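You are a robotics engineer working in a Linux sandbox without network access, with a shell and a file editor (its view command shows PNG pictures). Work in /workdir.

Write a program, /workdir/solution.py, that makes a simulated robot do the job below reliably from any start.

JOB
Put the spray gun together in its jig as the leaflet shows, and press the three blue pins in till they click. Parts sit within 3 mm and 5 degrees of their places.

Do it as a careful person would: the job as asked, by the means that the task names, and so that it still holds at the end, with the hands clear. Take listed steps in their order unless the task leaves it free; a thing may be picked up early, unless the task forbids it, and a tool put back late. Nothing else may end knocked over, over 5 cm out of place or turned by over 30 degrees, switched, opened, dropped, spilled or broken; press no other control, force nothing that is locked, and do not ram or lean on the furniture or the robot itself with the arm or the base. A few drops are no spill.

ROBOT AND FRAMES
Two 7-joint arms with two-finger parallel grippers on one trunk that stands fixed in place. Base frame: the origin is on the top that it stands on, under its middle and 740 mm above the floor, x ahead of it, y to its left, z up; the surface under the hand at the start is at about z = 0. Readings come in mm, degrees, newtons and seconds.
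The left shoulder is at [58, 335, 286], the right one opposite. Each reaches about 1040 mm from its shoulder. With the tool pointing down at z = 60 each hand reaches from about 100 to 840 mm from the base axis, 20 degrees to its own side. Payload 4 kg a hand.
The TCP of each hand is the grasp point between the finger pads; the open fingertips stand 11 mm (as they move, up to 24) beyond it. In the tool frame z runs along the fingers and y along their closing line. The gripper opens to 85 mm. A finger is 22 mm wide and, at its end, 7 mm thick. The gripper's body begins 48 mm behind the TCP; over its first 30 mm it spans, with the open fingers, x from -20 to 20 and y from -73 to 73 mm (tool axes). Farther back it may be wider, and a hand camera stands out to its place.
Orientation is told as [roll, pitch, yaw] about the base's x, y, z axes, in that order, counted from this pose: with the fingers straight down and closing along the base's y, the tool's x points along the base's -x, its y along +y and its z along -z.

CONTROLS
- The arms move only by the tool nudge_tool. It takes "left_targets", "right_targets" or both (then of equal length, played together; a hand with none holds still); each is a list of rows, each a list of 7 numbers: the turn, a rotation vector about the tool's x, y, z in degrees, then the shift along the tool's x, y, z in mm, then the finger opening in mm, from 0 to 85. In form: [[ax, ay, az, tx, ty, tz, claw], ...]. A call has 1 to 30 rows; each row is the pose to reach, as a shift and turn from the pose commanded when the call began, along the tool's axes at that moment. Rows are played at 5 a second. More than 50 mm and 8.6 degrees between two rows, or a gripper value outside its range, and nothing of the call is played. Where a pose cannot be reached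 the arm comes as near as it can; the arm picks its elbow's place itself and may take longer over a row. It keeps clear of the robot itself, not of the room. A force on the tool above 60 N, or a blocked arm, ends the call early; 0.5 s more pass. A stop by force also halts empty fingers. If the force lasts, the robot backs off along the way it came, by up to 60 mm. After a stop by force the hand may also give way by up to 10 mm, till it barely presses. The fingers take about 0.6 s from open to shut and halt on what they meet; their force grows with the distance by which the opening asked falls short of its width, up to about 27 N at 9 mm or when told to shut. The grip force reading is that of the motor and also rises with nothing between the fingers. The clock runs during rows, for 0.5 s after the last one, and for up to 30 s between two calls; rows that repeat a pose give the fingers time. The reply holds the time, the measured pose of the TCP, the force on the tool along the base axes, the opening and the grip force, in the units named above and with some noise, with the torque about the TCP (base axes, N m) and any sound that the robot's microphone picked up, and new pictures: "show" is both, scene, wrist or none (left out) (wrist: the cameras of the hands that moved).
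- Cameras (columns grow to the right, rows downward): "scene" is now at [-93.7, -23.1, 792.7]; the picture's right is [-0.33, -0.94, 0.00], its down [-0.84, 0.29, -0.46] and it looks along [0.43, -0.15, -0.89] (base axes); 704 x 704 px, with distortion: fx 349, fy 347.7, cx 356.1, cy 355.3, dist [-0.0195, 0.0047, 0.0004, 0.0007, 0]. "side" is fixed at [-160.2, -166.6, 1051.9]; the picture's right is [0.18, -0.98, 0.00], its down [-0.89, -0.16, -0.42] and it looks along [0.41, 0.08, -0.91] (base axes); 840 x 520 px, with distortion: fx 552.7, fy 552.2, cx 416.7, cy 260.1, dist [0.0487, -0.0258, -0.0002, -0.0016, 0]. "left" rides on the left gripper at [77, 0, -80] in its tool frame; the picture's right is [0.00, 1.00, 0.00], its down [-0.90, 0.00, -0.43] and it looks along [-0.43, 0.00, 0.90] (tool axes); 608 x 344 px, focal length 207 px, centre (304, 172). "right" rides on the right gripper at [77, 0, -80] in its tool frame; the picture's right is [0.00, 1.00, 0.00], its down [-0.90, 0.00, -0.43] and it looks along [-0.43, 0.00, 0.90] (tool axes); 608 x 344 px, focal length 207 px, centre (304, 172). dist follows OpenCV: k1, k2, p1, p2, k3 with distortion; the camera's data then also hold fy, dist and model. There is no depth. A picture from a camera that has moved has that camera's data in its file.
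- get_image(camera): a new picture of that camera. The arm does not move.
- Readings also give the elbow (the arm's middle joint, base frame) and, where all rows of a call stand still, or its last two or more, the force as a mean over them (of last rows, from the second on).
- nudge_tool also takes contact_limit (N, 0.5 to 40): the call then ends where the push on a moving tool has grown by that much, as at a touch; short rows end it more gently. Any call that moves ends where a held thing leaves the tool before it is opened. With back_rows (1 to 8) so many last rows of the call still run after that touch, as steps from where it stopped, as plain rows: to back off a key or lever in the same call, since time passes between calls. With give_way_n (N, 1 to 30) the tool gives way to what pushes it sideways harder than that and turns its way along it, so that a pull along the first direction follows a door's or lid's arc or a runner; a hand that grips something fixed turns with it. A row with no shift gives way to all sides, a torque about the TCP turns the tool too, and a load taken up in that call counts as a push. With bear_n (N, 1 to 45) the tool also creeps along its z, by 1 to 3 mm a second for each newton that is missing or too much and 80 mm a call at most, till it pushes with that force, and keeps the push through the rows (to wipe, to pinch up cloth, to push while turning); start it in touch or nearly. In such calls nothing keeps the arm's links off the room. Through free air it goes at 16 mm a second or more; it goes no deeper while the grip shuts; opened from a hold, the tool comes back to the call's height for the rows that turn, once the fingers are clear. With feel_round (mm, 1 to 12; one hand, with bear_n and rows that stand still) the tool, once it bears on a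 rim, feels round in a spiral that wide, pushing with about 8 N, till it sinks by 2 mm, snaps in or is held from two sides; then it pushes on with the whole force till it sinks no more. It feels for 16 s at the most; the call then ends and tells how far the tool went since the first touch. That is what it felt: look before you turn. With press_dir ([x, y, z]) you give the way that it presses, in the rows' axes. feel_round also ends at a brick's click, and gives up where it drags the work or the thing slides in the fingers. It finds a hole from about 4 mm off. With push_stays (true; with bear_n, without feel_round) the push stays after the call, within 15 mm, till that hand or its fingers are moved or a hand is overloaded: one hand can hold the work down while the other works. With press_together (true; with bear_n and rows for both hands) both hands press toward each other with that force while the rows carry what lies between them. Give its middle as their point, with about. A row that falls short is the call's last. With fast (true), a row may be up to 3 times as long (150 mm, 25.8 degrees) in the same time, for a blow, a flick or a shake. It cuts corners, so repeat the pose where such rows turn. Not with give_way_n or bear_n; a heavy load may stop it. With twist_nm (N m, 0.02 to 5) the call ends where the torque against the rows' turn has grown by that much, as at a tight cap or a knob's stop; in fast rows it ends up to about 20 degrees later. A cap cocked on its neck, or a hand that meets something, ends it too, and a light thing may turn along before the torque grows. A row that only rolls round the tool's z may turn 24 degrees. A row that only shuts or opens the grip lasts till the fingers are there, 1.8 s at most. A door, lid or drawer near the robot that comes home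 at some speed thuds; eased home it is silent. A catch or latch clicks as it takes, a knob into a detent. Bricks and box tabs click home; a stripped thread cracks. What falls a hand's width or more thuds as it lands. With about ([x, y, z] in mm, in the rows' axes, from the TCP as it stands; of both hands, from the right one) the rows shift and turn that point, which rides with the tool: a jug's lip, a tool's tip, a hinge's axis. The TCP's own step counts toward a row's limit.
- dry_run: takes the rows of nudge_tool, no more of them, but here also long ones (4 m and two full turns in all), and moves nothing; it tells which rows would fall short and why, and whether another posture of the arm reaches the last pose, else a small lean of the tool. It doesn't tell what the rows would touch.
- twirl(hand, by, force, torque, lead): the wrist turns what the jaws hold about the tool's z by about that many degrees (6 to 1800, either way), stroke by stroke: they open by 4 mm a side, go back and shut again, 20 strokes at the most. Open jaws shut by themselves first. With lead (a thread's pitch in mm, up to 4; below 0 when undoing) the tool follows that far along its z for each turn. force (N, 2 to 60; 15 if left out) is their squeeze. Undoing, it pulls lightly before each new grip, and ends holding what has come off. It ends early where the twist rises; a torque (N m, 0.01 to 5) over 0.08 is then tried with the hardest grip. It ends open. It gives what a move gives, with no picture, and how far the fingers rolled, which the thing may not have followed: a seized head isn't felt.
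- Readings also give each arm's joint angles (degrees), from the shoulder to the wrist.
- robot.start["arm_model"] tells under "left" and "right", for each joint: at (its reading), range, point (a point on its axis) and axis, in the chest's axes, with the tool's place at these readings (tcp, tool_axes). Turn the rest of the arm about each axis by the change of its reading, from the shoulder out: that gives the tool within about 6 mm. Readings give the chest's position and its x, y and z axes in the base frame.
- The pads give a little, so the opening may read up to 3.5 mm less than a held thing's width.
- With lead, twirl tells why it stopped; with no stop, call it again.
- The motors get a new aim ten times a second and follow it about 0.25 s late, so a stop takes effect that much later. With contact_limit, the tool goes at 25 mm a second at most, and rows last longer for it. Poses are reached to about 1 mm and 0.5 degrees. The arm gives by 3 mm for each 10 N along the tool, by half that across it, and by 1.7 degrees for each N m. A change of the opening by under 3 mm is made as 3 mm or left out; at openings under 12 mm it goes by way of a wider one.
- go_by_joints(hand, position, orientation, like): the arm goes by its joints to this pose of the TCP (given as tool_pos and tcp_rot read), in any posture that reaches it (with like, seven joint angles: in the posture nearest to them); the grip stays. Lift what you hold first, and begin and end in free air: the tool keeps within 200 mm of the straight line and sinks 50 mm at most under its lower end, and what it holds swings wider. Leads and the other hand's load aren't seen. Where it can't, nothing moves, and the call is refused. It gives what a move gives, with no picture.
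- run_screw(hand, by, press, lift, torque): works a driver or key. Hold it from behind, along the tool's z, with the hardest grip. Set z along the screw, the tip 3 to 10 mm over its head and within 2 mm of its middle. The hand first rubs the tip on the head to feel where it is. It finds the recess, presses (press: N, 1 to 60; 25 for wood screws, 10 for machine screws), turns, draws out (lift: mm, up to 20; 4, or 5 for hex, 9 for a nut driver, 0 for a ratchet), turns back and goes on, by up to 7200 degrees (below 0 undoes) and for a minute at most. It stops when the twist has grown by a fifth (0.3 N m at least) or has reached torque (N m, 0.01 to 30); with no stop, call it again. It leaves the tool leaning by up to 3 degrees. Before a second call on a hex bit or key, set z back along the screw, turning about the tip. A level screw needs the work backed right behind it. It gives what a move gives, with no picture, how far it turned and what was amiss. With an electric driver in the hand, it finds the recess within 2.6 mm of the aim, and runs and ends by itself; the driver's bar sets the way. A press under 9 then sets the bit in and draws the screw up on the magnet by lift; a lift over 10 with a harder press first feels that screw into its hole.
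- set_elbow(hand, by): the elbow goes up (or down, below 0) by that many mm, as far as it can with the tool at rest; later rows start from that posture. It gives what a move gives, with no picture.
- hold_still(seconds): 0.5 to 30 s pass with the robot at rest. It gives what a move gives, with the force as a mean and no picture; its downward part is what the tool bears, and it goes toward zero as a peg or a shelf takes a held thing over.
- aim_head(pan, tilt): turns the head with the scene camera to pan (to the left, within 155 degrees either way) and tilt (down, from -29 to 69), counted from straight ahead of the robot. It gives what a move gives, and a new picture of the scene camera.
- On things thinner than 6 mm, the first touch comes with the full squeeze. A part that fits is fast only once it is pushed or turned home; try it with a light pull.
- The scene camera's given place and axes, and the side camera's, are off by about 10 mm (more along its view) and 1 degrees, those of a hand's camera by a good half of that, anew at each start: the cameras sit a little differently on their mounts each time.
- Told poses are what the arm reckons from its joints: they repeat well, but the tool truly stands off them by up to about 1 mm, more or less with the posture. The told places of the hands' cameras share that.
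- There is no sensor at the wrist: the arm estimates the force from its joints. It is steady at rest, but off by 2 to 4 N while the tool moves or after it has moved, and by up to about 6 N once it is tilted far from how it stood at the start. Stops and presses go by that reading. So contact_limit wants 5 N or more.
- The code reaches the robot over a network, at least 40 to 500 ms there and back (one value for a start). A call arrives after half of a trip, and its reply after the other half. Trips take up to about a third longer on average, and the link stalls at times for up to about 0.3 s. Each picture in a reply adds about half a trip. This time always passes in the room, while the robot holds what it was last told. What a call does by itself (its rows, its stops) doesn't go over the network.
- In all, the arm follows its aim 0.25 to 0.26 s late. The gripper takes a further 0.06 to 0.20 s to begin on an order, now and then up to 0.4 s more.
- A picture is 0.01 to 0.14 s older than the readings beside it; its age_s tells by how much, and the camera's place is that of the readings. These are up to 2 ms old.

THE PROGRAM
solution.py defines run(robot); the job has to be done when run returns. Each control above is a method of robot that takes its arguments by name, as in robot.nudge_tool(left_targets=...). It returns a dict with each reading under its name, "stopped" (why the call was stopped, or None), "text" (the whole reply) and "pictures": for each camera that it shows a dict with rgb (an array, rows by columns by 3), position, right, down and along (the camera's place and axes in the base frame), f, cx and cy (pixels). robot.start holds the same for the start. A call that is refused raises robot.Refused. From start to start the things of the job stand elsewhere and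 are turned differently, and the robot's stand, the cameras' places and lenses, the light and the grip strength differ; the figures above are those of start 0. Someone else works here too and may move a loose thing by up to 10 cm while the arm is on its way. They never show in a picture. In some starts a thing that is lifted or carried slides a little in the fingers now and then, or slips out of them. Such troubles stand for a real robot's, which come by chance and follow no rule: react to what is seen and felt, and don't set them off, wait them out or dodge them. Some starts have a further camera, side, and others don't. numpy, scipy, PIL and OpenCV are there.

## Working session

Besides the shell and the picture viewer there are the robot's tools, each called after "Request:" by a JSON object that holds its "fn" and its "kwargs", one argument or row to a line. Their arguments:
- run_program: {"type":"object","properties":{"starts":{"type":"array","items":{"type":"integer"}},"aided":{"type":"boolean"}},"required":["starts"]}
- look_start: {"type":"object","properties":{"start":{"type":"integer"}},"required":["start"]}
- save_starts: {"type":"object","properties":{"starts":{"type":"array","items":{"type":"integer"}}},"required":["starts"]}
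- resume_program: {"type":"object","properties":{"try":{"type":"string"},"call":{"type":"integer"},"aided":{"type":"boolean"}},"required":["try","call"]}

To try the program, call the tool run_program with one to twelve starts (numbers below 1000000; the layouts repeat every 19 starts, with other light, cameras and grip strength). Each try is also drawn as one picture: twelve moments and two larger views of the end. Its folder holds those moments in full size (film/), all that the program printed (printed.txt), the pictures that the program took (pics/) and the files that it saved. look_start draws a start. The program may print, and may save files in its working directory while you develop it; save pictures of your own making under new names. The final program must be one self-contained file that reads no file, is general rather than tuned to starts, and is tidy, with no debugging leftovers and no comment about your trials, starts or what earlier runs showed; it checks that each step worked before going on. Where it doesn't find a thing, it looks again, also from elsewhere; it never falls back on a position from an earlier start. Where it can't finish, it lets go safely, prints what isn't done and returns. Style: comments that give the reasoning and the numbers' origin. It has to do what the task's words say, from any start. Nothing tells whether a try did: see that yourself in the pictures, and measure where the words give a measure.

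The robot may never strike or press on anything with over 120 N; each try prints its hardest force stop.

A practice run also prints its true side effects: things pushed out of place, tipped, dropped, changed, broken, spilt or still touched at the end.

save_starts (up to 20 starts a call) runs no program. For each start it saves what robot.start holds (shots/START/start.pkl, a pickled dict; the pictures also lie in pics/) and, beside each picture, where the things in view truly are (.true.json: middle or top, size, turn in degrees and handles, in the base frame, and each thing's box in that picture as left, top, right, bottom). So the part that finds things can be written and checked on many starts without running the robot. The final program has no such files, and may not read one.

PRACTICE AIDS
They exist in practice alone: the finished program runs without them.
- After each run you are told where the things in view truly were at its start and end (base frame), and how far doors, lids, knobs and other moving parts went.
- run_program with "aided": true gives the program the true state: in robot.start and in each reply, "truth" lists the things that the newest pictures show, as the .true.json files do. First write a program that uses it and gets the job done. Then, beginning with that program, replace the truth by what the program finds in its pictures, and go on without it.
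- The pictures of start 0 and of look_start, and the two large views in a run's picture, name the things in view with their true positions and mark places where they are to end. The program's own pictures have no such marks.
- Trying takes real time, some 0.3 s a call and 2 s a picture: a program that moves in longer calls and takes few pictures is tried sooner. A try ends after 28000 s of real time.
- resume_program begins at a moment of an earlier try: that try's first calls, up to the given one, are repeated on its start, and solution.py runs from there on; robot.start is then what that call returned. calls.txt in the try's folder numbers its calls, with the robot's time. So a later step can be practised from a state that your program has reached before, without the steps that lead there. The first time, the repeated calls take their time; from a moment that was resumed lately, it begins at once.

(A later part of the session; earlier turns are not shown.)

```bash
cd /workdir; cat src/f_arm.py src/g_grips.py
```

```text
# ----------------------------------------------------------------------------
# Moving an arm.
# ----------------------------------------------------------------------------

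JUMP = 60  # degrees; no joint turns that far between two neighbouring poses of a smooth path


class Mishap(Exception):
    """A step didn't go as meant; it can be tried again."""


class Refusal(Mishap):
    """A move can't be made, or not to its end, though nothing was touched."""


def tool_pose(place, yaw, lean=0.0):
    """The tool pointing down, its camera toward yaw; lean tips the fingers toward that side."""
    return flat(*place[:2], yaw + 180, place[2]) @ frame(turn=(0, lean, 0)) @ DOWN


def heading_and_lean(pose):
    """The tool's turn, split into a turn about the upright and a tilt before it."""
    x, y, z, w = Rotation.from_matrix((pose @ DOWN)[:3, :3]).as_quat()
    heading = np.degrees(2 * np.arctan2(z, w))
    return heading, turn_of(flat(0, 0, -heading) @ pose @ DOWN)


class Arm:
    """One arm with its hand and camera."""

    def __init__(self, station, side):
        self.station, self.side = station, side
        self.chain = Chain(station.reply, side)
        self.aim, self.opening = self.pose, 85.0  # as last commanded
        self.mount = None  # the camera's true place in its told one, once it is measured
        self.load = None  # (shape, pose in the tool frame) of what the hand holds

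    def reading(self, name):
        return np.array(self.station.reply[f"{self.side}_{name}"], float)

    @property
    def pose(self):
        turn = Rotation.from_euler("xyz", self.reading("tcp_rot"), degrees=True)
        return frame(self.reading("tool_pos"), turn.as_rotvec(degrees=True)) @ DOWN

    @property
    def joints(self):
        return self.reading("joint angles")

    @property
    def gap(self):
        return float(self.reading("finger_gap"))

    def skin(self):
        """Points round the hand and its load, in the tool frame."""
        points = hand_points(5 * round(self.gap / 5))
        if self.load:
            shape, held = self.load
            points = np.vstack([points, carry(held, shape.corners[::3])])
        return points

    def strain(self, joints, room):
        """A cost for each posture: near a joint's end, a singular point or an obstacle."""
        if not len(joints):
            return np.zeros(0)
        slack = np.minimum(joints - self.chain.low, self.chain.high - joints)
        slack[:, 3] = np.minimum(slack[:, 3] + 3, joints[:, 3] - 18)  # a straight elbow is weak
        balls = self.chain.forward(joints)[1]
        headroom = room.headroom(balls[:, 3:])  # the first three balls are the shoulder's own
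        sunk = (self.chain.shoulder[2] + self.chain.links[0] - balls[:, 8, 2]) / 200
        cost = ((np.maximum(22 - slack, 0) / 9) ** 2).sum(1) + sunk ** 2
        cost += (np.maximum(18 - np.abs(joints[:, [1, 5]]), 0) / 12).sum(1) ** 2
        cost += np.maximum(25 - headroom, 0) / 12
        return np.where((slack.min(1) > 5) & (headroom > 0), cost, np.inf)

    def cost(self, pose, room, points, above=0):
        """How bad the best way is to stand in this pose; points are the hand's skin.

        What is lower than the level above doesn't count as an obstacle.
        """
        rub = room.rub(np.maximum(carry(pose, points), (-np.inf, -np.inf, above)))
        if rub > 20:
            return np.inf
        return 2 * rub + self.strain(self.chain.postures(pose), room).min(initial=np.inf)

    def paths(self, goal, room):
        """Rows of poses from here to the goal, the low and straight ones first.

        The others bend round the shoulder, or away from what stands behind the jig.  The
        tool turns the short way, or as the joints would take it, or the long way.
        """
        start, shoulder = self.pose, complex(*self.chain.shoulder[:2])
        (heading, lean), (last_heading, last_lean) = map(heading_and_lean, (start, goal))
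        a, b = (complex(*pose[:2, 3]) - shoulder for pose in (start, goal))
        back = complex(*self.station.jig[:2, 1])
        ways = [lambda t: a + (b - a) * t, lambda t: a * (b / a) ** t,
                lambda t: a + (b - a) * t - 90 * np.sqrt(4 * t * (1 - t)) * back]

        def shares(angle):
            return np.linspace(0, 1, int(max(abs(b - a) / 45, angle / 18, 2)) + 2)

        def turning(turn):
            return np.array([flat(0, 0, heading + t * turn) @ frame(turn=lean + t * (last_lean - lean)) @ DOWN
                             for t in shares(max(abs(turn), np.linalg.norm(last_lean - lean)))])

        short = (last_heading - heading + 180) % 360 - 180
        rows = [(turning(turn), way) for turn in (short, short - np.copysign(360, short)) for way in ways]
        ends = self.chain.postures(goal)
        if len(ends):
            change = ends - self.joints
            change = change[np.argmin(self.strain(ends, room) + abs(change).max(1) / 100)]
            swung = self.chain.forward(self.joints + np.outer(shares(abs(change).max()), change))[0]
            rows[3:3] = [(swung, ways[0]), (swung, None)]
        for rise, (row, way) in itertools.product((0, 50, 130, 240), rows):
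            row, t = row.copy(), np.linspace(0, 1, len(row))
            if way:
                row[:, 0, 3], row[:, 1, 3] = (shoulder + way(t)).real, (shoulder + way(t)).imag
            row[:, 2, 3] = start[2, 3] + t * (goal[2, 3] - start[2, 3]) + rise
            steps = np.linspace(0, rise, 1 + round(rise / 48))
            yield np.array([shifted(start, z * UP) for z in steps] + list(row[1:-1])
                           + [shifted(goal, z * UP) for z in steps[::-1]])

    def thread(self, poses, room):
        """The cheapest unbroken row of postures through the poses (Viterbi), and its cost."""
        layers, choices, total = [self.joints[None]], [], np.zeros(1)
        for k, pose in enumerate(poses[1:], 2):
            postures = self.chain.postures(pose)
            if not len(postures):
                return None, np.inf
            jump = np.abs(postures[:, None] - layers[-1]).max(2)
            step = total + (jump / 40) ** 2 + 60 * (jump > JUMP)
            weight = 2.0 if k == len(poses) else 0.15  # the hand works at the end
            total = step.min(1) + weight * self.strain(postures, room)
            layers.append(postures)
            choices.append(step.argmin(1))
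        picks = [total.argmin()]
        for choice in choices[::-1]:
            picks.insert(0, choice[picks[0]])
        return [layer[k] for layer, k in zip(layers, picks)], total.min()

    def swing(self, start, first, last, room, rubs):
        """Whether the straight way between two postures is as free as one with these rubs.

        start is the tool's pose in the first of them.
        """
        shares = np.linspace(0, 1, 4 + int(np.abs(last - first).max() / 5))[:, None]
        poses, balls = self.chain.forward(first + shares * (last - first))
        poses[:, :3, 3] += (1 - shares) * (start[:3, 3] - poses[0, :3, 3])
        places = poses[:, :3, 3]
        ends = places[[0, -1], 2]
        # go_by_joints would make a detour of its own for a wide or a deep swing, and a
        # load is kept low so that it can't fall far.
        stray = np.linalg.norm(places - places[0] - shares * (places[-1] - places[0]), axis=1)
        if (stray.max() > 130 or places[:, 2].min() < ends.min() - 25
                or (self.load and places[:, 2].max() > ends.max() + 25)
                or room.headroom(balls[1:, 3:]).min() < -15):
            return False
        skin = self.skin()
        own = np.array([room.rub(carry(pose, skin)) for pose in poses])
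        return own.max() < rubs.max() + 0.1 and own.mean() < rubs.mean() + 0.03

    def hop(self, pose, posture):
        """One move by the joints; tells whether the robot took the order."""
        turn = Rotation.from_matrix((pose @ DOWN)[:3, :3])
        try:
            self.station.call("go_by_joints", hand=self.side, position=pose[:3, 3].tolist(),
                              orientation=turn.as_euler("xyz", degrees=True).tolist(),
                              like=posture.tolist())
        except Refusal:
            return False
        self.arrive(pose)
        self.check(pose, 8)
        return True

    def route(self, goal, room):
        """The best of the paths: its poses, its postures, and how much the hand rubs in each."""
        skin, routes = self.skin(), []
        for order, poses in enumerate(self.paths(goal, room)):
            rubs = np.array([room.rub(carry(pose, skin)) for pose in poses])
            extra = rubs.max() - max(rubs[0], rubs[-1]) + rubs[1:-1].mean()
            postures, cost = self.thread(poses, room) if extra < 3 + rubs[0] else (None, np.inf)
            if cost == np.inf:
                continue
            # Where a joint has to unwind, the hand swings off the path.  Unless that swing
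            # is known to be free, it is the last choice, and only high over the bench.
            for k, (a, b) in enumerate(itertools.pairwise(postures)):
                if np.abs(b - a).max() > JUMP and not self.swing(poses[k], a, b, room, rubs[k:k + 2]):
                    cost += 100 if poses[k:k + 2, 2, 3].min() > 230 else np.inf
            routes.append((cost + 40 * extra + 0.4 * order, poses, postures, rubs))
            if cost < 25 and extra < 0.05:
                break
        cost, *best = min(routes, key=lambda route: route[0], default=[np.inf])
        if cost == np.inf:
            raise Refusal("the arm finds no free way")
        return best

    def follow(self, room, poses, postures, rubs):
        """Go along a route, in as few joint moves as keep clear of the room."""
        here = 0
        while here < len(poses) - 1:
            for k in range(len(poses) - 1, here, -1):
                free = k == here + 1 or self.swing(self.pose, self.joints, postures[k], room,
                                                   rubs[here:k + 1])
                if free and self.hop(poses[k], postures[k]):
                    break
            else:
                self.glide(poses[k])
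            here = k

    def travel(self, goal):
        """Go through free air to the goal; failing that, by way of an upright pose over it."""
        room = self.station.room(self, passing=True)
        try:
            self.follow(room, *self.route(goal, room))
        except Refusal:
            with contextlib.suppress(Refusal):
                upright = flat(*goal[:2, 3], heading_and_lean(goal)[0], goal[2, 3] + 80) @ DOWN
                self.follow(room, *self.route(upright, room))
            self.follow(room, *self.route(goal, room))

    def check(self, goal, within):
        if self.station.reply["stopped"]:
            raise Mishap(self.station.reply["stopped"].split(";")[0])
        if apart(self.pose, goal)[0] > within:
            raise Refusal("a move fell short")

    def nudge(self, *legs, **options):
        """Go along straight legs, each (goal, opening, mm a row); tells what stopped the move."""
        rows, last = [], self.aim
        for goal, opening, stride in legs:
            step = inverse(last) @ goal
            distance, angle = apart(last, goal)
            for share in np.linspace(0, 1, int(max(distance / stride, angle / 6)) + 2)[1:]:
                row = inverse(self.aim) @ last @ frame(share * step[:3, 3], share * turn_of(step))
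                rows.append([*turn_of(row).tolist(), *row[:3, 3].tolist(), float(np.clip(opening, 0, 85))])
            last, self.opening = goal, opening
        reply = self.station.call("nudge_tool", **{self.side + "_targets": rows + rows[-1:]}, **options)
        self.arrive(last)
        return reply["stopped"]

    def arrive(self, goal):
        """Rows count from the commanded pose: the goal, unless the arm ended elsewhere."""
        missed = self.station.reply["stopped"] or apart(self.pose, goal)[0] > 3
        self.aim = self.pose if missed else goal

    def glide(self, goal, opening=None, stride=25):
        """A short straight move that should meet nothing."""
        self.nudge((goal, self.opening if opening is None else opening, stride))
        self.check(goal, 4)

    def set_fingers(self, opening):
        self.nudge((self.aim, opening, 1))


# ----------------------------------------------------------------------------
# How each part is held, and where it goes.
# ----------------------------------------------------------------------------


@dataclasses.dataclass(eq=False)
class Grip:
    pose: np.ndarray  # the tool's, in the part's frame
    width: float  # of the part between the pads
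    opening: float  # with which the fingers come down
    cost: float
    rest: int = 0  # in which of its rests the part is put down from this grip

    def tool(self, pose):
        """Where the tool goes for a part at this pose: with both fingertips equally high."""
        tool = pose @ self.pose
        turn = -np.degrees(np.arcsin(tool[2, 1])) * unit(np.cross(tool[:3, 1], UP))
        return about(carry(tool, tip_beyond(self.width) * UP), 0, turn) @ tool

    def suits(self, pose):
        """Whether the hand then comes from above, closes about level and stays off the bench."""
        across, closing, along, height = (pose @ self.pose)[2]
        return (abs(closing) < 0.35 and along < -0.3
                and height + tip_beyond(self.width) * along - 11 * abs(across) > -1.5)


@dataclasses.dataclass(eq=False)
class Part:
    name: str
    shape: Shape
    edges: list  # the shapes that are fitted to pictures
    rests: list  # the poses in which it lies on the level z = 0, the usual one first
    grips: list  # these leave the fingers room in the shell
    ferry: list  # with these the part can only be moved to another spot on the bench
    places: list  # in the jig's frame; more than one where the part is round
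    engage: float  # how far above its place it first meets something
    play: float  # how far it may be off to the side and still go down
    snag: float = 2.8  # how far short of its place it may stop: what can hold it up is higher
    drop: float = 0.0  # how far above its place it is let go
    passing: list = ()  # grips of the toppled part, from which the other hand takes it over

    def stands(self, pose):
        """Whether it is a round part, whose axis is x, on its end."""
        return len(self.places) > 1 and abs(pose[2, 0]) > 0.7

    def lying_at(self, spot, rest=0):
        return shifted(self.rests[rest], (spot - carry(self.rests[rest], self.shape.middle)) * [1, 1, 0])


def pinches(x, y, headings, low, width, leans=(0,), cost=0.0, room=7):
    """Grips with the fingertips' middle at (x, y) and their lowest corner at z = low.

    The camera is toward the heading; the fingers come down with room mm to spare each side.
    """
    back = frame((0, 0, -tip_beyond(width)))
    return [Grip(tool_pose((x, y, low + 11 * abs(np.sin(np.radians(lean)))), heading, lean) @ back,
                 width, width + 2 * room, cost + abs(lean) / 8)
            for heading in headings for lean in leans]


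def nips(x, headings, low, width, leans, cost=0.0, room=7):
    """Leaning grips of a round thing that lies along x, with the pads' lower corners alone.

    The stretch of its axis that these corners cover has its middle at x.
    """
    grips = []
    for heading, lean in itertools.product(headings, leans):
        angle = np.radians(abs(lean))
        ahead = (11 * np.cos(angle) + low / np.tan(2 * angle)) * np.sign(lean) * np.cos(np.radians(heading))
        grips += pinches(x + ahead, 0, [heading], low, width, [lean], cost, room)
    return grips


def lying(height):
    return flat(0, 0, 0, height)


def on_end(height):
    """With x upward."""
    return frame((0, 0, height), (0, -90, 0))


def toppled(shape, heading=None):
    """On the side that faces this heading, with its top toward -x; or else upside down."""
    pose = (frame(turn=(180, 0, 0)) if heading is None
            else frame(turn=(0, -90, 0)) @ flat(0, 0, 180 - heading))
    return shifted(pose, -carry(pose, shape.corners)[:, 2].min() * UP)


def regrasped(grips, pose, rest=0):
    """Grips that were laid out round the part at this pose, in the part's own frame."""
    return [dataclasses.replace(grip, pose=inverse(pose) @ grip.pose, rest=rest) for grip in grips]


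def tumbling(rest):
    """Grips across the ends of the catch on this side, for a quarter turn about the pads.

    Taken by its top it can be stood up; taken by its bottom, brought down from its back.
    The ends are round, with their axes 4 mm up, and the catch is 19 mm thick.  Where there
    is no room for that, it is first taken out by its faces.
    """
    across = carry(CATCH_RESTS[rest], CATCH.corners)[:, 1]
    pose, width = shifted(CATCH_RESTS[rest], (0, -(across.min() + across.max()) / 2, -4.2)), np.ptp(across)
    faces = [grip for y, low in itertools.product((0, 9, -9), (-2, 3))
             for grip in pinches(-9.5, y, [90, 270], low, 19, WIDE[:3], 16 + abs(y) / 3 + low / 2, room=5)]
    return (regrasped(nips(-14.5, [0], -3, width, [60]) + nips(-16.5, [180], -3, width, [-30]), pose)
            + regrasped(nips(-4.5, [180], -3, width, [60]) + faces, pose, rest))


def offering(rest):
    """Grips at either end of the toppled trigger, with the camera turned away from its middle."""
    pose, grips = TRIGGER_RESTS[rest], []
    width = 12 if abs(pose[2, 2]) > 0.5 else 19
    for place, outward in (((-0.3, -100, 9.5), -1), ((-2.2, -21, 9.5), 1)):
        heading = yaw_of(pose @ flat(0, 0, 90 * outward))
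        grips += pinches(*carry(pose, place)[:2], [heading], 3, width, (0, 20, -20))
    return regrasped(grips, pose, rest)


WIDE = (0, 15, -15, 30, -30)
# A part that has fallen may lie on any side of its hull.
CATCH_RESTS = [lying(0)] + [toppled(CATCH, heading) for heading in (15.7, 155.5, 259.5, None)]
TRIGGER_RESTS = [lying(0)] + [toppled(TRIGGER, heading) for heading in (0.1, 182.3, None)]
CATCH_PART = Part(
    "safety catch", CATCH, [CATCH], CATCH_RESTS,
    pinches(-3.55, 20.2, [-80], 10.5, 9, (0, 10, -10), room=5),
    pinches(-3.7, 21, [-80, 100], 5, 9, WIDE, room=5) + pinches(-2.1, 11.7, [10, 190], 4, 38, WIDE, 2, room=5)
    + tumbling(1) + tumbling(2) + tumbling(3),
    [flat(*CATCH_POST, 0, FLOOR)], engage=TOP - FLOOR, play=0.7)
TRIGGER_PART = Part(
    "trigger", TRIGGER, [TRIGGER], TRIGGER_RESTS,
    pinches(-3.2, -30, [84], 4, 12, (0, 15, -15), room=6)
    + pinches(-3.5, -50, [92.3], 4, 12, (0, 15, -15), 2, room=6),
    [grip for x, y, heading, width in ((0, 4, 90, 17), (-2.7, -25, 84, 12), (-3.5, -52, 92.3, 12),
                                       (-2.6, -70, 92.3, 12), (0.9, -105, 97.4, 12))
     for grip in pinches(x, y, [heading, heading + 180], 4, width, WIDE, abs(y + 52) / 20, room=5)],
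    [flat(*TRIGGER_POST, 0, FLOOR)], engage=TOP - FLOOR, play=0.7, snag=3.5,
    passing=offering(1) + offering(2) + offering(3))
SPRING_PART = Part(
    "spring", SPRING, [SPRING], [lying(5.5), on_end(12.5)],
    pinches(0, 0, [0, 180], -2.3, 11, room=4),
    pinches(0, 0, [0, 180], -2.3, 11, room=4) + nips(0, [0, 180], -2.8, 11, WIDE[1:], room=4)
    + pinches(0, 0, [90, 270], -3, 25, WIDE, 6, room=5)
    + nips(7.5, [0], -3.5, 11, [-30], 8),  # the last one lays it down if it stands on end
    [flat(-19.8, 55, yaw, RIM) for yaw in (0, 180)], engage=15, play=0.9, drop=0.8)
VALVE_PART = Part(
    "valve", VALVE, [BRASS], [lying(9.5)],
    pinches(5.1, -44.5, [99.8], -3, 12, room=4),
    pinches(5.1, -44.5, [99.8, -80.2], -7, 12, WIDE),
    [flat(39, 67.3, 0, RIM)], engage=12, play=0.7, drop=0.5)
COVER_PART = Part(
    "cover", COVER, [COVER, LABEL], [lying(0)],
    pinches(53.6, 7.5, [101.8], 2.5, 44.2, (0, 12, -12), room=6),
    pinches(53.6, 7.5, [101.8, -78.2], 2, 44.2, WIDE) + pinches(-5, 59.3, [0, 180], 2, 62, WIDE, 1),
    [flat(0, 0, 0, RIM)], engage=TOP - RIM, play=0.7, snag=2.0)
# A pin is taken by its head from behind, so that a quarter turn about the pads stands it up
# with its shaft free.  It is let go with its tip 10 mm under the cover's top.
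PIN_PARTS = [Part(
    f"pin {number}", PIN, [PIN], [lying(5.75), on_end(0)],
    [dataclasses.replace(grip, cost=cost) for grip, cost in zip(nips(2, [0], -4.5, 11.5, (60, 52)), (0, 2))],
    pinches(4.5, 0, [0, 180], -4, 11.5) + nips(4.5, [0, 180], -4.5, 11.5, WIDE[1:])
    + pinches(13.4, 0, [90, 270], -4, 26.8, (0, 15, -15), 4, room=5) + nips(24, [0], -4.5, 4.8, [-30], 15),
    [flat(*hole, yaw, TOP + 26.8 - 10) @ frame(turn=(0, 90, 0)) for yaw in range(0, 360, 20)],
    engage=10, play=1.3) for number, hole in enumerate(PIN_HOLES, 1)]
PARTS = [CATCH_PART, TRIGGER_PART, SPRING_PART, VALVE_PART, COVER_PART] + PIN_PARTS
```

```bash
cd /workdir; cat src/h_station.py src/i_find.py
```

```text
# ----------------------------------------------------------------------------
# The workplace: looking, and what is known of it.
# ----------------------------------------------------------------------------

JIG = Shape([box((-107, 107), (-103, 103), (0, TOP))])
HEAD_AIMS = [(0, 60), (-40, 55), (40, 55), (0, 35)]  # pan, tilt


class Station:
    """The robot, the last reply from it, and what its cameras have shown."""

    def __init__(self, robot):
        self.robot, self.reply = robot, robot.start
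        self.gains = {name: colour_gains(robot.start["pictures"][name])
                      for name in ("scene", "left", "right")}
        self.arms = [Arm(self, "right"), Arm(self, "left")]
        self.bench = Bench()
        self.scene_mount = np.eye(4)
        self.plate = None  # the pose of the jig's plate, which is bolted down
        self.jig = None  # that of the gun's frame on it, as the last picture showed it
        self.fitted = {}  # part: its pose in the jig's frame, for the parts that are in place
        self.slabs = {}  # shape: pose, of the wide low things that are known
        self.overviews = []  # pictures of much of the bench, the newest first
        self.heights = None
        self.parked = set()

    @property
    def case(self):
        return GUN if COVER_PART in self.fitted else SHELL

    def call(self, control, **arguments):
        """Give an order.  A reply leaves out the readings that can't have changed."""
        try:
            self.reply = {**self.reply, "heard": None, **getattr(self.robot, control)(**arguments)}
        except self.robot.Refused as why:
            raise Refusal(f"{control} was refused: {why}") from None
        return self.reply

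    def room(self, arm, passing=False):
        """The obstacles for this arm; the other one counts unless it is yet to be parked.

        A passing hand keeps above the whole jig, and above a loose part wherever that may lie.
        """
        if self.heights is None:
            self.heights = self.bench.heights(self.jig, [*self.slabs.items(), (PLATE, self.jig)])
        heights = np.maximum(self.heights, LOOSE * passing)
        for shape, place in ([(shape, np.eye(4)) for shape in ([JIG] if passing else RELIEF)]
                             + [(part.shape, place) for part, place in self.fitted.items()]):
            heights = np.maximum(heights, PLAN.mask(shape, self.jig @ place) * np.float32(shape.top(place)))
        balls = [other.chain.column if other is arm or self.parked == {arm} else other.chain.body(other.joints)
                 for other in self.arms]
        return Room(heights, np.vstack([KEEP_OFF, *balls]))

    def jig_distance(self, spot):
        """How far outside the jig's plate the spot is."""
        return (np.abs(carry(inverse(self.jig), spot)[:2]) - PLATE.corners.max(0)[:2]).max()

    def take_in(self, view, **how):
        self.bench.take_in(view, **how)
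        self.heights = None

    def note_slab(self, shape, pose):
        self.slabs[shape], self.heights = pose, None

    def view(self, arm=None):
        """A new picture from the arm's camera or else the head's, with the robot masked."""
        name = arm.side if arm else "scene"
        picture = self.call("get_image", camera=name)["pictures"][name]
        # A hand camera's place is reckoned from the tool's, since it is the tool that is aimed.
        pose = (told_pose(picture) @ self.scene_mount if not arm
                else arm.pose @ LENS @ (np.eye(4) if arm.mount is None else arm.mount))
        view = View(picture, pose, self.gains[name])
        balls = np.vstack([STAND] + [other.chain.body(other.joints)[:None if other is not arm else 20]
                                     for other in self.arms])
        view.hidden = view.mask(balls_shape(balls + [0, 0, 0, 5]), np.eye(4))
        if arm:
            view.hidden |= view.mask(fingers(arm.gap), arm.pose, 2)
        return view

    def view_from(self, arm, pose):
        """A picture with the tool in this pose, and the fingers out of the way."""
        arm.travel(pose)
        if arm.opening < 85:
            arm.set_fingers(85)
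        return self.view(arm)

    def overview(self, aim=None):
        if aim:
            self.call("aim_head", pan=aim[0], tilt=aim[1])
        view = self.view()
        self.take_in(view)
        self.overviews.insert(0, view)
        return view

    def survey(self):
        """Find the jig with the head's camera, and map the bench."""
        for least in (0.48, 0.41):
            if any(self.search_jig(self.overview(aim), least) for aim in HEAD_AIMS):
                return
            for arm in self.arms:  # they may hide it: swing them 30 degrees out, over the leaflets
                high, shoulder = shifted(arm.pose, (340 - arm.pose[2, 3]) * UP), arm.chain.shoulder
                bearing = np.angle(complex(*(high[:3, 3] - shoulder)[:2]), deg=True)
                aside = about(shoulder, 0, (np.copysign(30, shoulder[1]) - bearing) * UP) @ high
                arm.nudge((high, 85, 40), (aside, 85, 40))
        raise Mishap("the jig isn't to be seen")

    def search_jig(self, view, least, wanted=lambda spot: True):
        """Look for the dark shell on its white plate; tells whether it scored well enough."""
        for score, pose in search(view, SHELL, np.eye(4), "white", wanted)[:1]:
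            if score > least:
                x, _, _ = fit([(view, SHELL, lambda x: pose @ flat(*x), view.hidden)],
                              (8, 8, 4), (14, 10, 7, 4, 2.5, 2))
                self.jig = pose @ flat(*x)
                return True
        return False

    def see_jig(self, view, hidden=0):
        """Correct the jig's pose by a close picture, so that the arm's own error drops out.

        That error, up to 1 mm, shifts the plate and the shell alike; the shell has another
        1 mm of play.  The plate is fitted first, so that the search for the shell's edges
        can be short: a shadow's edge may lie close by.
        """
        hidden = view.hidden | hidden
        for part, place in self.fitted.items():
            if part is not COVER_PART:
                hidden |= view.mask(part.shape, self.jig @ place, 4)
        plate, covered = self.plate, hidden | view.mask(self.case, self.plate, 2)
        targets = [(view, PLATE, lambda x: plate @ flat(*x[:4]), covered),
                   (view, self.case, lambda x: plate @ flat(*x[:4]) @ flat(*x[4:]), hidden)]
        sigma = (1.5, 1.5, 0.7, 0.7, 0.5, 0.5, 0.3, 0.5)  # x, y, yaw and z of each
        plate = plate @ flat(*fit(targets[:1], sigma[:4], (4, 2.5, 2))[0])
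        x, counts, shares = fit(targets, sigma, (2.5, 2, 1.5))
        if np.dot(counts, shares) > max(60, sum(counts) / 2):
            self.jig = plate @ flat(*x[:4]) @ flat(*x[4:7])

    def park(self, arm):
        """Put the hand high up on its own side, as far out as the room allows."""
        room, outward = self.room(arm), np.sign(arm.chain.shoulder[1])
        options = []
        for bearing, turn in itertools.product(range(-20, 80, 10), (180, 90, -90)):
            spot = carry(flat(*arm.chain.shoulder[:2], outward * bearing), (330, 0, 340))
            pose = tool_pose(spot, outward * bearing + turn)
            options.append((arm.cost(pose, room, arm.skin()) - bearing / 25
                            + apart(pose, arm.pose)[1] / 200, pose))
        arm.travel(min(options, key=lambda option: option[0])[1])
        self.parked.add(arm)

    def use(self, arm):
        """Clear the other arm away, and see that this one's camera is measured."""
        for other in self.arms:
            if other is not arm and other not in self.parked:
                self.park(other)
                if arm.mount is None:
                    self.overview()  # of what that arm has hidden so far
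        self.parked.discard(arm)
        if arm.mount is None:
            self.calibrate(arm)

    def lookout(self, arm, spot, distance, room, unlike=(), aside=0):
        """The (cost, pose) from which the arm best looks at the spot, unlike some earlier poses.

        The spot is to show aside mm to the right of the picture's middle.
        """
        options = []
        for yaw, lean, far in itertools.product(range(0, 360, 30), range(-20, 60, 15), (1, 1.35)):
            pose = tool_pose((0, 0, 0), yaw, lean)
            lens = pose @ LENS
            sight = spot - np.outer(np.linspace(70 / distance, far, 12),
                                    lens[:3, :3] @ (aside, 0, distance))
            pose = shifted(pose, sight[-1] - lens[:3, 3])
            alike = sum(max(100 - apart(pose, other)[1], 0) / 12 for other in unlike)
            cost = (abs(lean - 25) / 12 + 5 * (far - 1) + apart(pose, arm.pose)[1] / 120 + alike
                    + 2 * room.rub(sight))
            options.append((cost, pose))
        best = (np.inf, None)
        for cost, pose in sorted(options, key=lambda option: option[0]):
            if cost > best[0]:
                break
            cost += arm.cost(pose, room, hand_points(85))
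            if cost < best[0]:
                best = (cost, pose)
        return best

    def look(self, arm, spot, distance, **how):
        """A picture of the spot from about this distance."""
        _, pose = self.lookout(arm, spot, distance, self.room(arm, passing=True), **how)
        if pose is None:
            raise Mishap("the hand can't get to look there")
        return self.view_from(arm, pose)

    def calibrate(self, arm):
        """Measure how the hand's camera sits on its mount, from four looks at the jig.

        Only one mount makes the jig stand still while the hand turns, tilts and shifts over it.
        """
        told, poses, views = self.jig, [], []
        first = self.plate is None
        for distance, aside in ((260, 0), (200, 90), (190, -90), (200, 0)):
            views.append(self.look(arm, self.jig[:3, 3], distance, unlike=poses, aside=aside))
            poses.append(arm.pose)
            if first and len(views) == 1:
                self.search_jig(views[0], 0.4, lambda spot: self.jig_distance(spot) < 0)
        jig = shifted(self.jig, -self.jig[2, 3] * UP)

        def place(k, shape):
            # The unknowns: the mount, the plate, the shell's play on the plate, and the
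            # arm's own error in each posture.
            def moved(x):
                error = x[12 + 6 * k:18 + 6 * k]
                true = views[k].pose @ frame(x[:3], x[3:6]) @ frame(error[:3], error[3:])
                return (views[k].pose @ inverse(true) @ jig @ flat(*x[6:9])
                        @ flat(*(shape is not PLATE) * x[9:12]))
            return moved

        x, counts, shares = fit([(view, shape, place(k, shape), view.hidden)
                                 for k, view in enumerate(views) for shape in (self.case, PLATE)],
                                [6] * 3 + [0.7] * 3 + [8, 8, 1.5] + [1, 1, 0.5]
                                + ([0.4] * 3 + [0.08] * 3) * 4, (16, 12, 9, 6, 4, 2.5, 2, 2))
        if np.average(shares, weights=counts) < 0.5:
            raise Mishap("the camera can't be measured against the jig")
        arm.mount, self.plate = frame(x[:3], x[3:6]), jig @ flat(*x[6:9])
        self.jig = self.plate @ flat(*x[9:12])
        if first:
            # The head's camera is off by as much as it misplaced the jig.
            seen_from = self.overviews[0].pose
            self.scene_mount = inverse(seen_from) @ shifted(seen_from, (self.jig - told)[:3, 3])
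            self.bench = Bench()
            for view in self.overviews:
                view.pose = view.pose @ self.scene_mount
                self.take_in(view)
        for view in views:
            view.pose = view.pose @ arm.mount
            self.take_in(view, radius=1.3 * view.eye[2])
        self.overviews += views


# ----------------------------------------------------------------------------
# Finding a part.
# ----------------------------------------------------------------------------

SURE = 0.45  # a true fit has over half of its outline on edges, a false one under a quarter
# How far a fit may stray (x, y, z and the turns about them) for a part that lies flat, for a
# long one that may be propped on something, and for a small one that has fallen.
LEVEL, ASKEW, FALLEN = (4, 4, 0.2, 0.05, 0.05, 6), (4, 4, 5, 4, 4, 6), (4, 4, 3, 12, 12, 8)


def fit_part(part, views, place, sigma):
    """The part's fitted pose, and the share of its outline that lies on edges."""
    targets = []
    for view in views:
        pipes = view.mask(PIPES, place(np.zeros(len(sigma))), 1) if part is VALVE_PART else 0
        targets += [(view, shape, place, view.hidden | pipes) for shape in part.edges]
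    x, counts, shares = fit(targets, sigma, (10,) * (part is VALVE_PART) + (7, 5, 3, 2, 2))
    return place(x), np.dot(counts, shares) / max(sum(counts), 20)


def fit_near(part, views, pose, sigma):
    middle = carry(pose, part.shape.middle)
    return fit_part(part, views, lambda x: about(middle, x[:3], x[3:]) @ pose, sigma)


def fit_blob(view, shape, pose, hidden=0, margin=5):
    """For a thing with no clean edge: match the middle and the long axis of its colour.

    That is taken within margin pixels.  Returns the pose, and how well the two patches
    then cover each other.
    """
    def moments(mask):
        points = view.on_plane(np.argwhere(mask)[:, ::-1], middle[2])
        (xx, xy), (_, yy) = np.cov(points[:, :2].T)
        return points.mean(0), np.degrees(np.arctan2(2 * xy, xx - yy)) / 2

    shown, middle = 1 - (view.hidden | hidden), carry(pose, shape.middle)
    for _ in range(4):
        own = view.mask(shape, pose) * shown
        blob = view.colours[shape.colour] * view.mask(shape, pose, margin) * shown
        if min(own.sum(), blob.sum()) < 20:
            return pose, 0.0
        (spot, heading), (true_spot, true_heading) = moments(own), moments(blob)
        turn = 0 if abs(pose[2, 0]) > 0.7 else (true_heading - heading + 90) % 180 - 90
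        pose = about(spot, true_spot - spot, turn * UP) @ pose
    own = view.mask(shape, pose) * shown
    return pose, (own * blob).sum() / np.maximum(own, blob).sum()


def coiled(view, pose):
    """How much of the light's change along a lying spring has the pitch of its turns (0 to 1)."""
    along = np.arange(-11.25, 11.25, 0.25)
    light = sample(view.rgb, view.project(carry(pose, box(along, (0,), (4.7,))))).mean(1)
    light = light - np.polyval(np.polyfit(along, light, 2), along)
    return abs(np.mean(light * np.exp(2j * np.pi * along / 3.75))) * np.sqrt(2) / (light.std() + 1)


def fit_pin(part, views, pose):
    """Fit a lying pin.  It is level, or tipped by 11 degrees onto its point, or propped.

    One picture hardly tells which; one from behind and one from the side do.  The arm errs
    differently in each, so the last one alone then gives the place.
    """
    edge = np.array([9, 0, -5.75])  # of the head; it tips about this

    def tipped(tilt):
        return lambda x: (frame(carry(pose, edge) + x[:3], (yaw_of(pose) + x[3]) * UP)
                          @ frame(turn=(0, tilt + x[4], 0)) @ frame(-edge))

    if len(views) == 1:
        return fit_part(part, views, tipped(5.5), (4, 4, 0.2, 6, 3))
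    seen, share = fit_part(part, views, tipped(5.5), (4, 4, 0.7, 6, 8))
    tilt = -np.degrees(np.arcsin(seen[2, 0]))
    if not -7 < tilt < 18:
        return seen, share
    return fit_part(part, views[-1:], tipped(11 * (tilt > 5.5)), (4, 4, 0.2, 6, 0.5))


class Finder:
    """Searches the pictures for parts, and takes more pictures where it has to."""

    def __init__(self, station):
        self.station = station
        self.proof = None  # the picture in which a part was last spotted

    def ground(self, spot):
        """The height of what a small thing at this spot would lie on."""
        def within(corners, pose):
            local = carry(inverse(pose), spot)[:2]
            return cv2.pointPolygonTest(np.float32(corners[:, :2]), local.tolist(), False) >= 0

        station = self.station
        if within(OUTLINE, station.jig) and not within(WINDOW, station.jig):
            return TOP if station.case is GUN else 14.5 if within(POCKET, station.jig) else FLOOR
        for shape, pose in [(PLATE, station.jig), *station.slabs.items()]:
            if within(cv2.convexHull(np.float32(shape.corners[:, :2]))[:, 0], pose):
                return shape.top(np.eye(4))
        return 0

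    def locate(self, part, views, pose):
        """The pose of a part that rests at about this one, and how well it fits the pictures."""
        view = views[-1]
        if part is SPRING_PART:
            pose, share = fit_blob(view, SPRING, pose)
            return pose, share if part.stands(pose) else min(share, coiled(view, pose))
        if part.shape is PIN and not part.stands(pose):
            return fit_pin(part, views, pose)
        level = fit_near(part, [view], pose, LEVEL)
        if part.shape.size > 100:
            askew = fit_near(part, [view], pose, ASKEW)
        elif part is CATCH_PART and any(map(self.ground, carry(pose, CATCH.corners[::3]))):
            askew = fit_near(part, views, pose, FALLEN)
        else:  # there is nothing to prop it up, or its tilt wouldn't show
            return level
        # A wide thing that isn't on the bench itself is likely to be propped on something.
        propped = part.shape.size > 150 and pose[2, 3] > part.rests[0][2, 3] + 2
        return askew if askew[1] > level[1] + (-0.05 if propped else 0.12) else level

    def sightings(self, part, views):
        """Rough poses of the part on the bench, the likeliest first.

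        The spring is a mere speck from afar, so the block that it is kept on stands for it.
        """
        shape, rest = (BLOCK, np.eye(4)) if part is SPRING_PART else (part.shape, part.rests[0])
        finds = [find for view in views for find in search(view, shape, rest)]
        for score, pose in sorted(finds, key=lambda find: -find[0])[:4]:
            if score > 0.33 and self.station.jig_distance(carry(pose, shape.middle)) > 0:
                if shape is BLOCK:
                    self.station.note_slab(BLOCK, pose)
                    pose = pose @ lying(20) @ part.rests[0]
                yield pose

    def forget(self, part, pose):
        """The part has been taken from this pose, so the old pictures no longer count there."""
        for view in self.station.overviews:
            margin = 2 + int(12 * view.f[0] / np.linalg.norm(view.eye - pose[:3, 3]))  # 12 mm
            view.hidden |= view.mask(part.shape, pose, margin)

    def spot(self, part, view, near, radius):
        """The part's pose in a close picture, or None if it isn't within radius of near."""
        station, long = self.station, part.shape.size > 100
        pins = [(station.jig @ place)[:3, 3] for done, place in station.fitted.items() if done.shape is PIN]

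        def close(spot):
            return (np.linalg.norm((spot - near)[:2]) < radius + part.shape.size / 2
                    and all(np.linalg.norm((spot - pin)[:2]) > 14 for pin in pins))

        def bears(level, spot):
            """A long part lies on the bench or across the jig, a small one on what is under it."""
            if long:
                return level == 0 or (level in (FLOOR, RIM, TOP)
                                      and station.jig_distance(spot) < part.shape.size / 3)
            return level == self.ground(spot)

        if part is SPRING_PART:
            for score, pose in search(view, BLOCK, np.eye(4), None, close)[:1]:
                if score > 0.5:
                    station.note_slab(BLOCK, pose)
        finds = []
        for rest, level in itertools.product(part.rests, (0, 6, FLOOR, 14.5, RIM, TOP)):
            def wanted(spot):
                return close(spot) and bears(level, spot)

            # A thing on end is a mere dot from above: it counts only on the open bench.
            backdrop = "bench" if part.stands(rest) else None
            for score, pose in search(view, part.shape, lying(level) @ rest, backdrop, wanted)[:3]:
                middle = carry(pose, part.shape.middle)
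                if score > 0.3 and wanted(middle):
                    pose, share = self.locate(part, [view], pose)
                    if share > SURE:
                        doubt = (np.linalg.norm(middle - near) + level * long) / 200
                        doubt += 0.15 * (rest is not part.rests[0])
                        finds.append((score + share - doubt, pose))
        if not finds:
            return None
        pose, self.proof = max(finds, key=lambda find: find[0])[1], view
        station.take_in(view, radius=1.2 * view.eye[2], without=view.mask(part.shape, pose, 3))
        return pose

    def guesses(self, part, last):
        """Poses near which the part may be, in the order in which they are worth a look."""
        station = self.station
        if last is not None:
            yield last
        yield from self.sightings(part, station.overviews)
        for arm in station.arms:
            if arm not in station.parked:
                station.park(arm)
        for aim in HEAD_AIMS[:3]:
            yield from self.sightings(part, [station.overview(aim)])
        yield part.lying_at(station.jig[:3, 3])
        # At last the hands look over all of the bench, from the jig outward.
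        spots = box(np.arange(50, 900, 190), np.arange(-700, 701, 200), (0,))
        for spot in sorted(spots, key=station.jig_distance):
            if distance_to(station.bench.bare)[cells(spot)] < 120:
                yield part.lying_at(spot)
```

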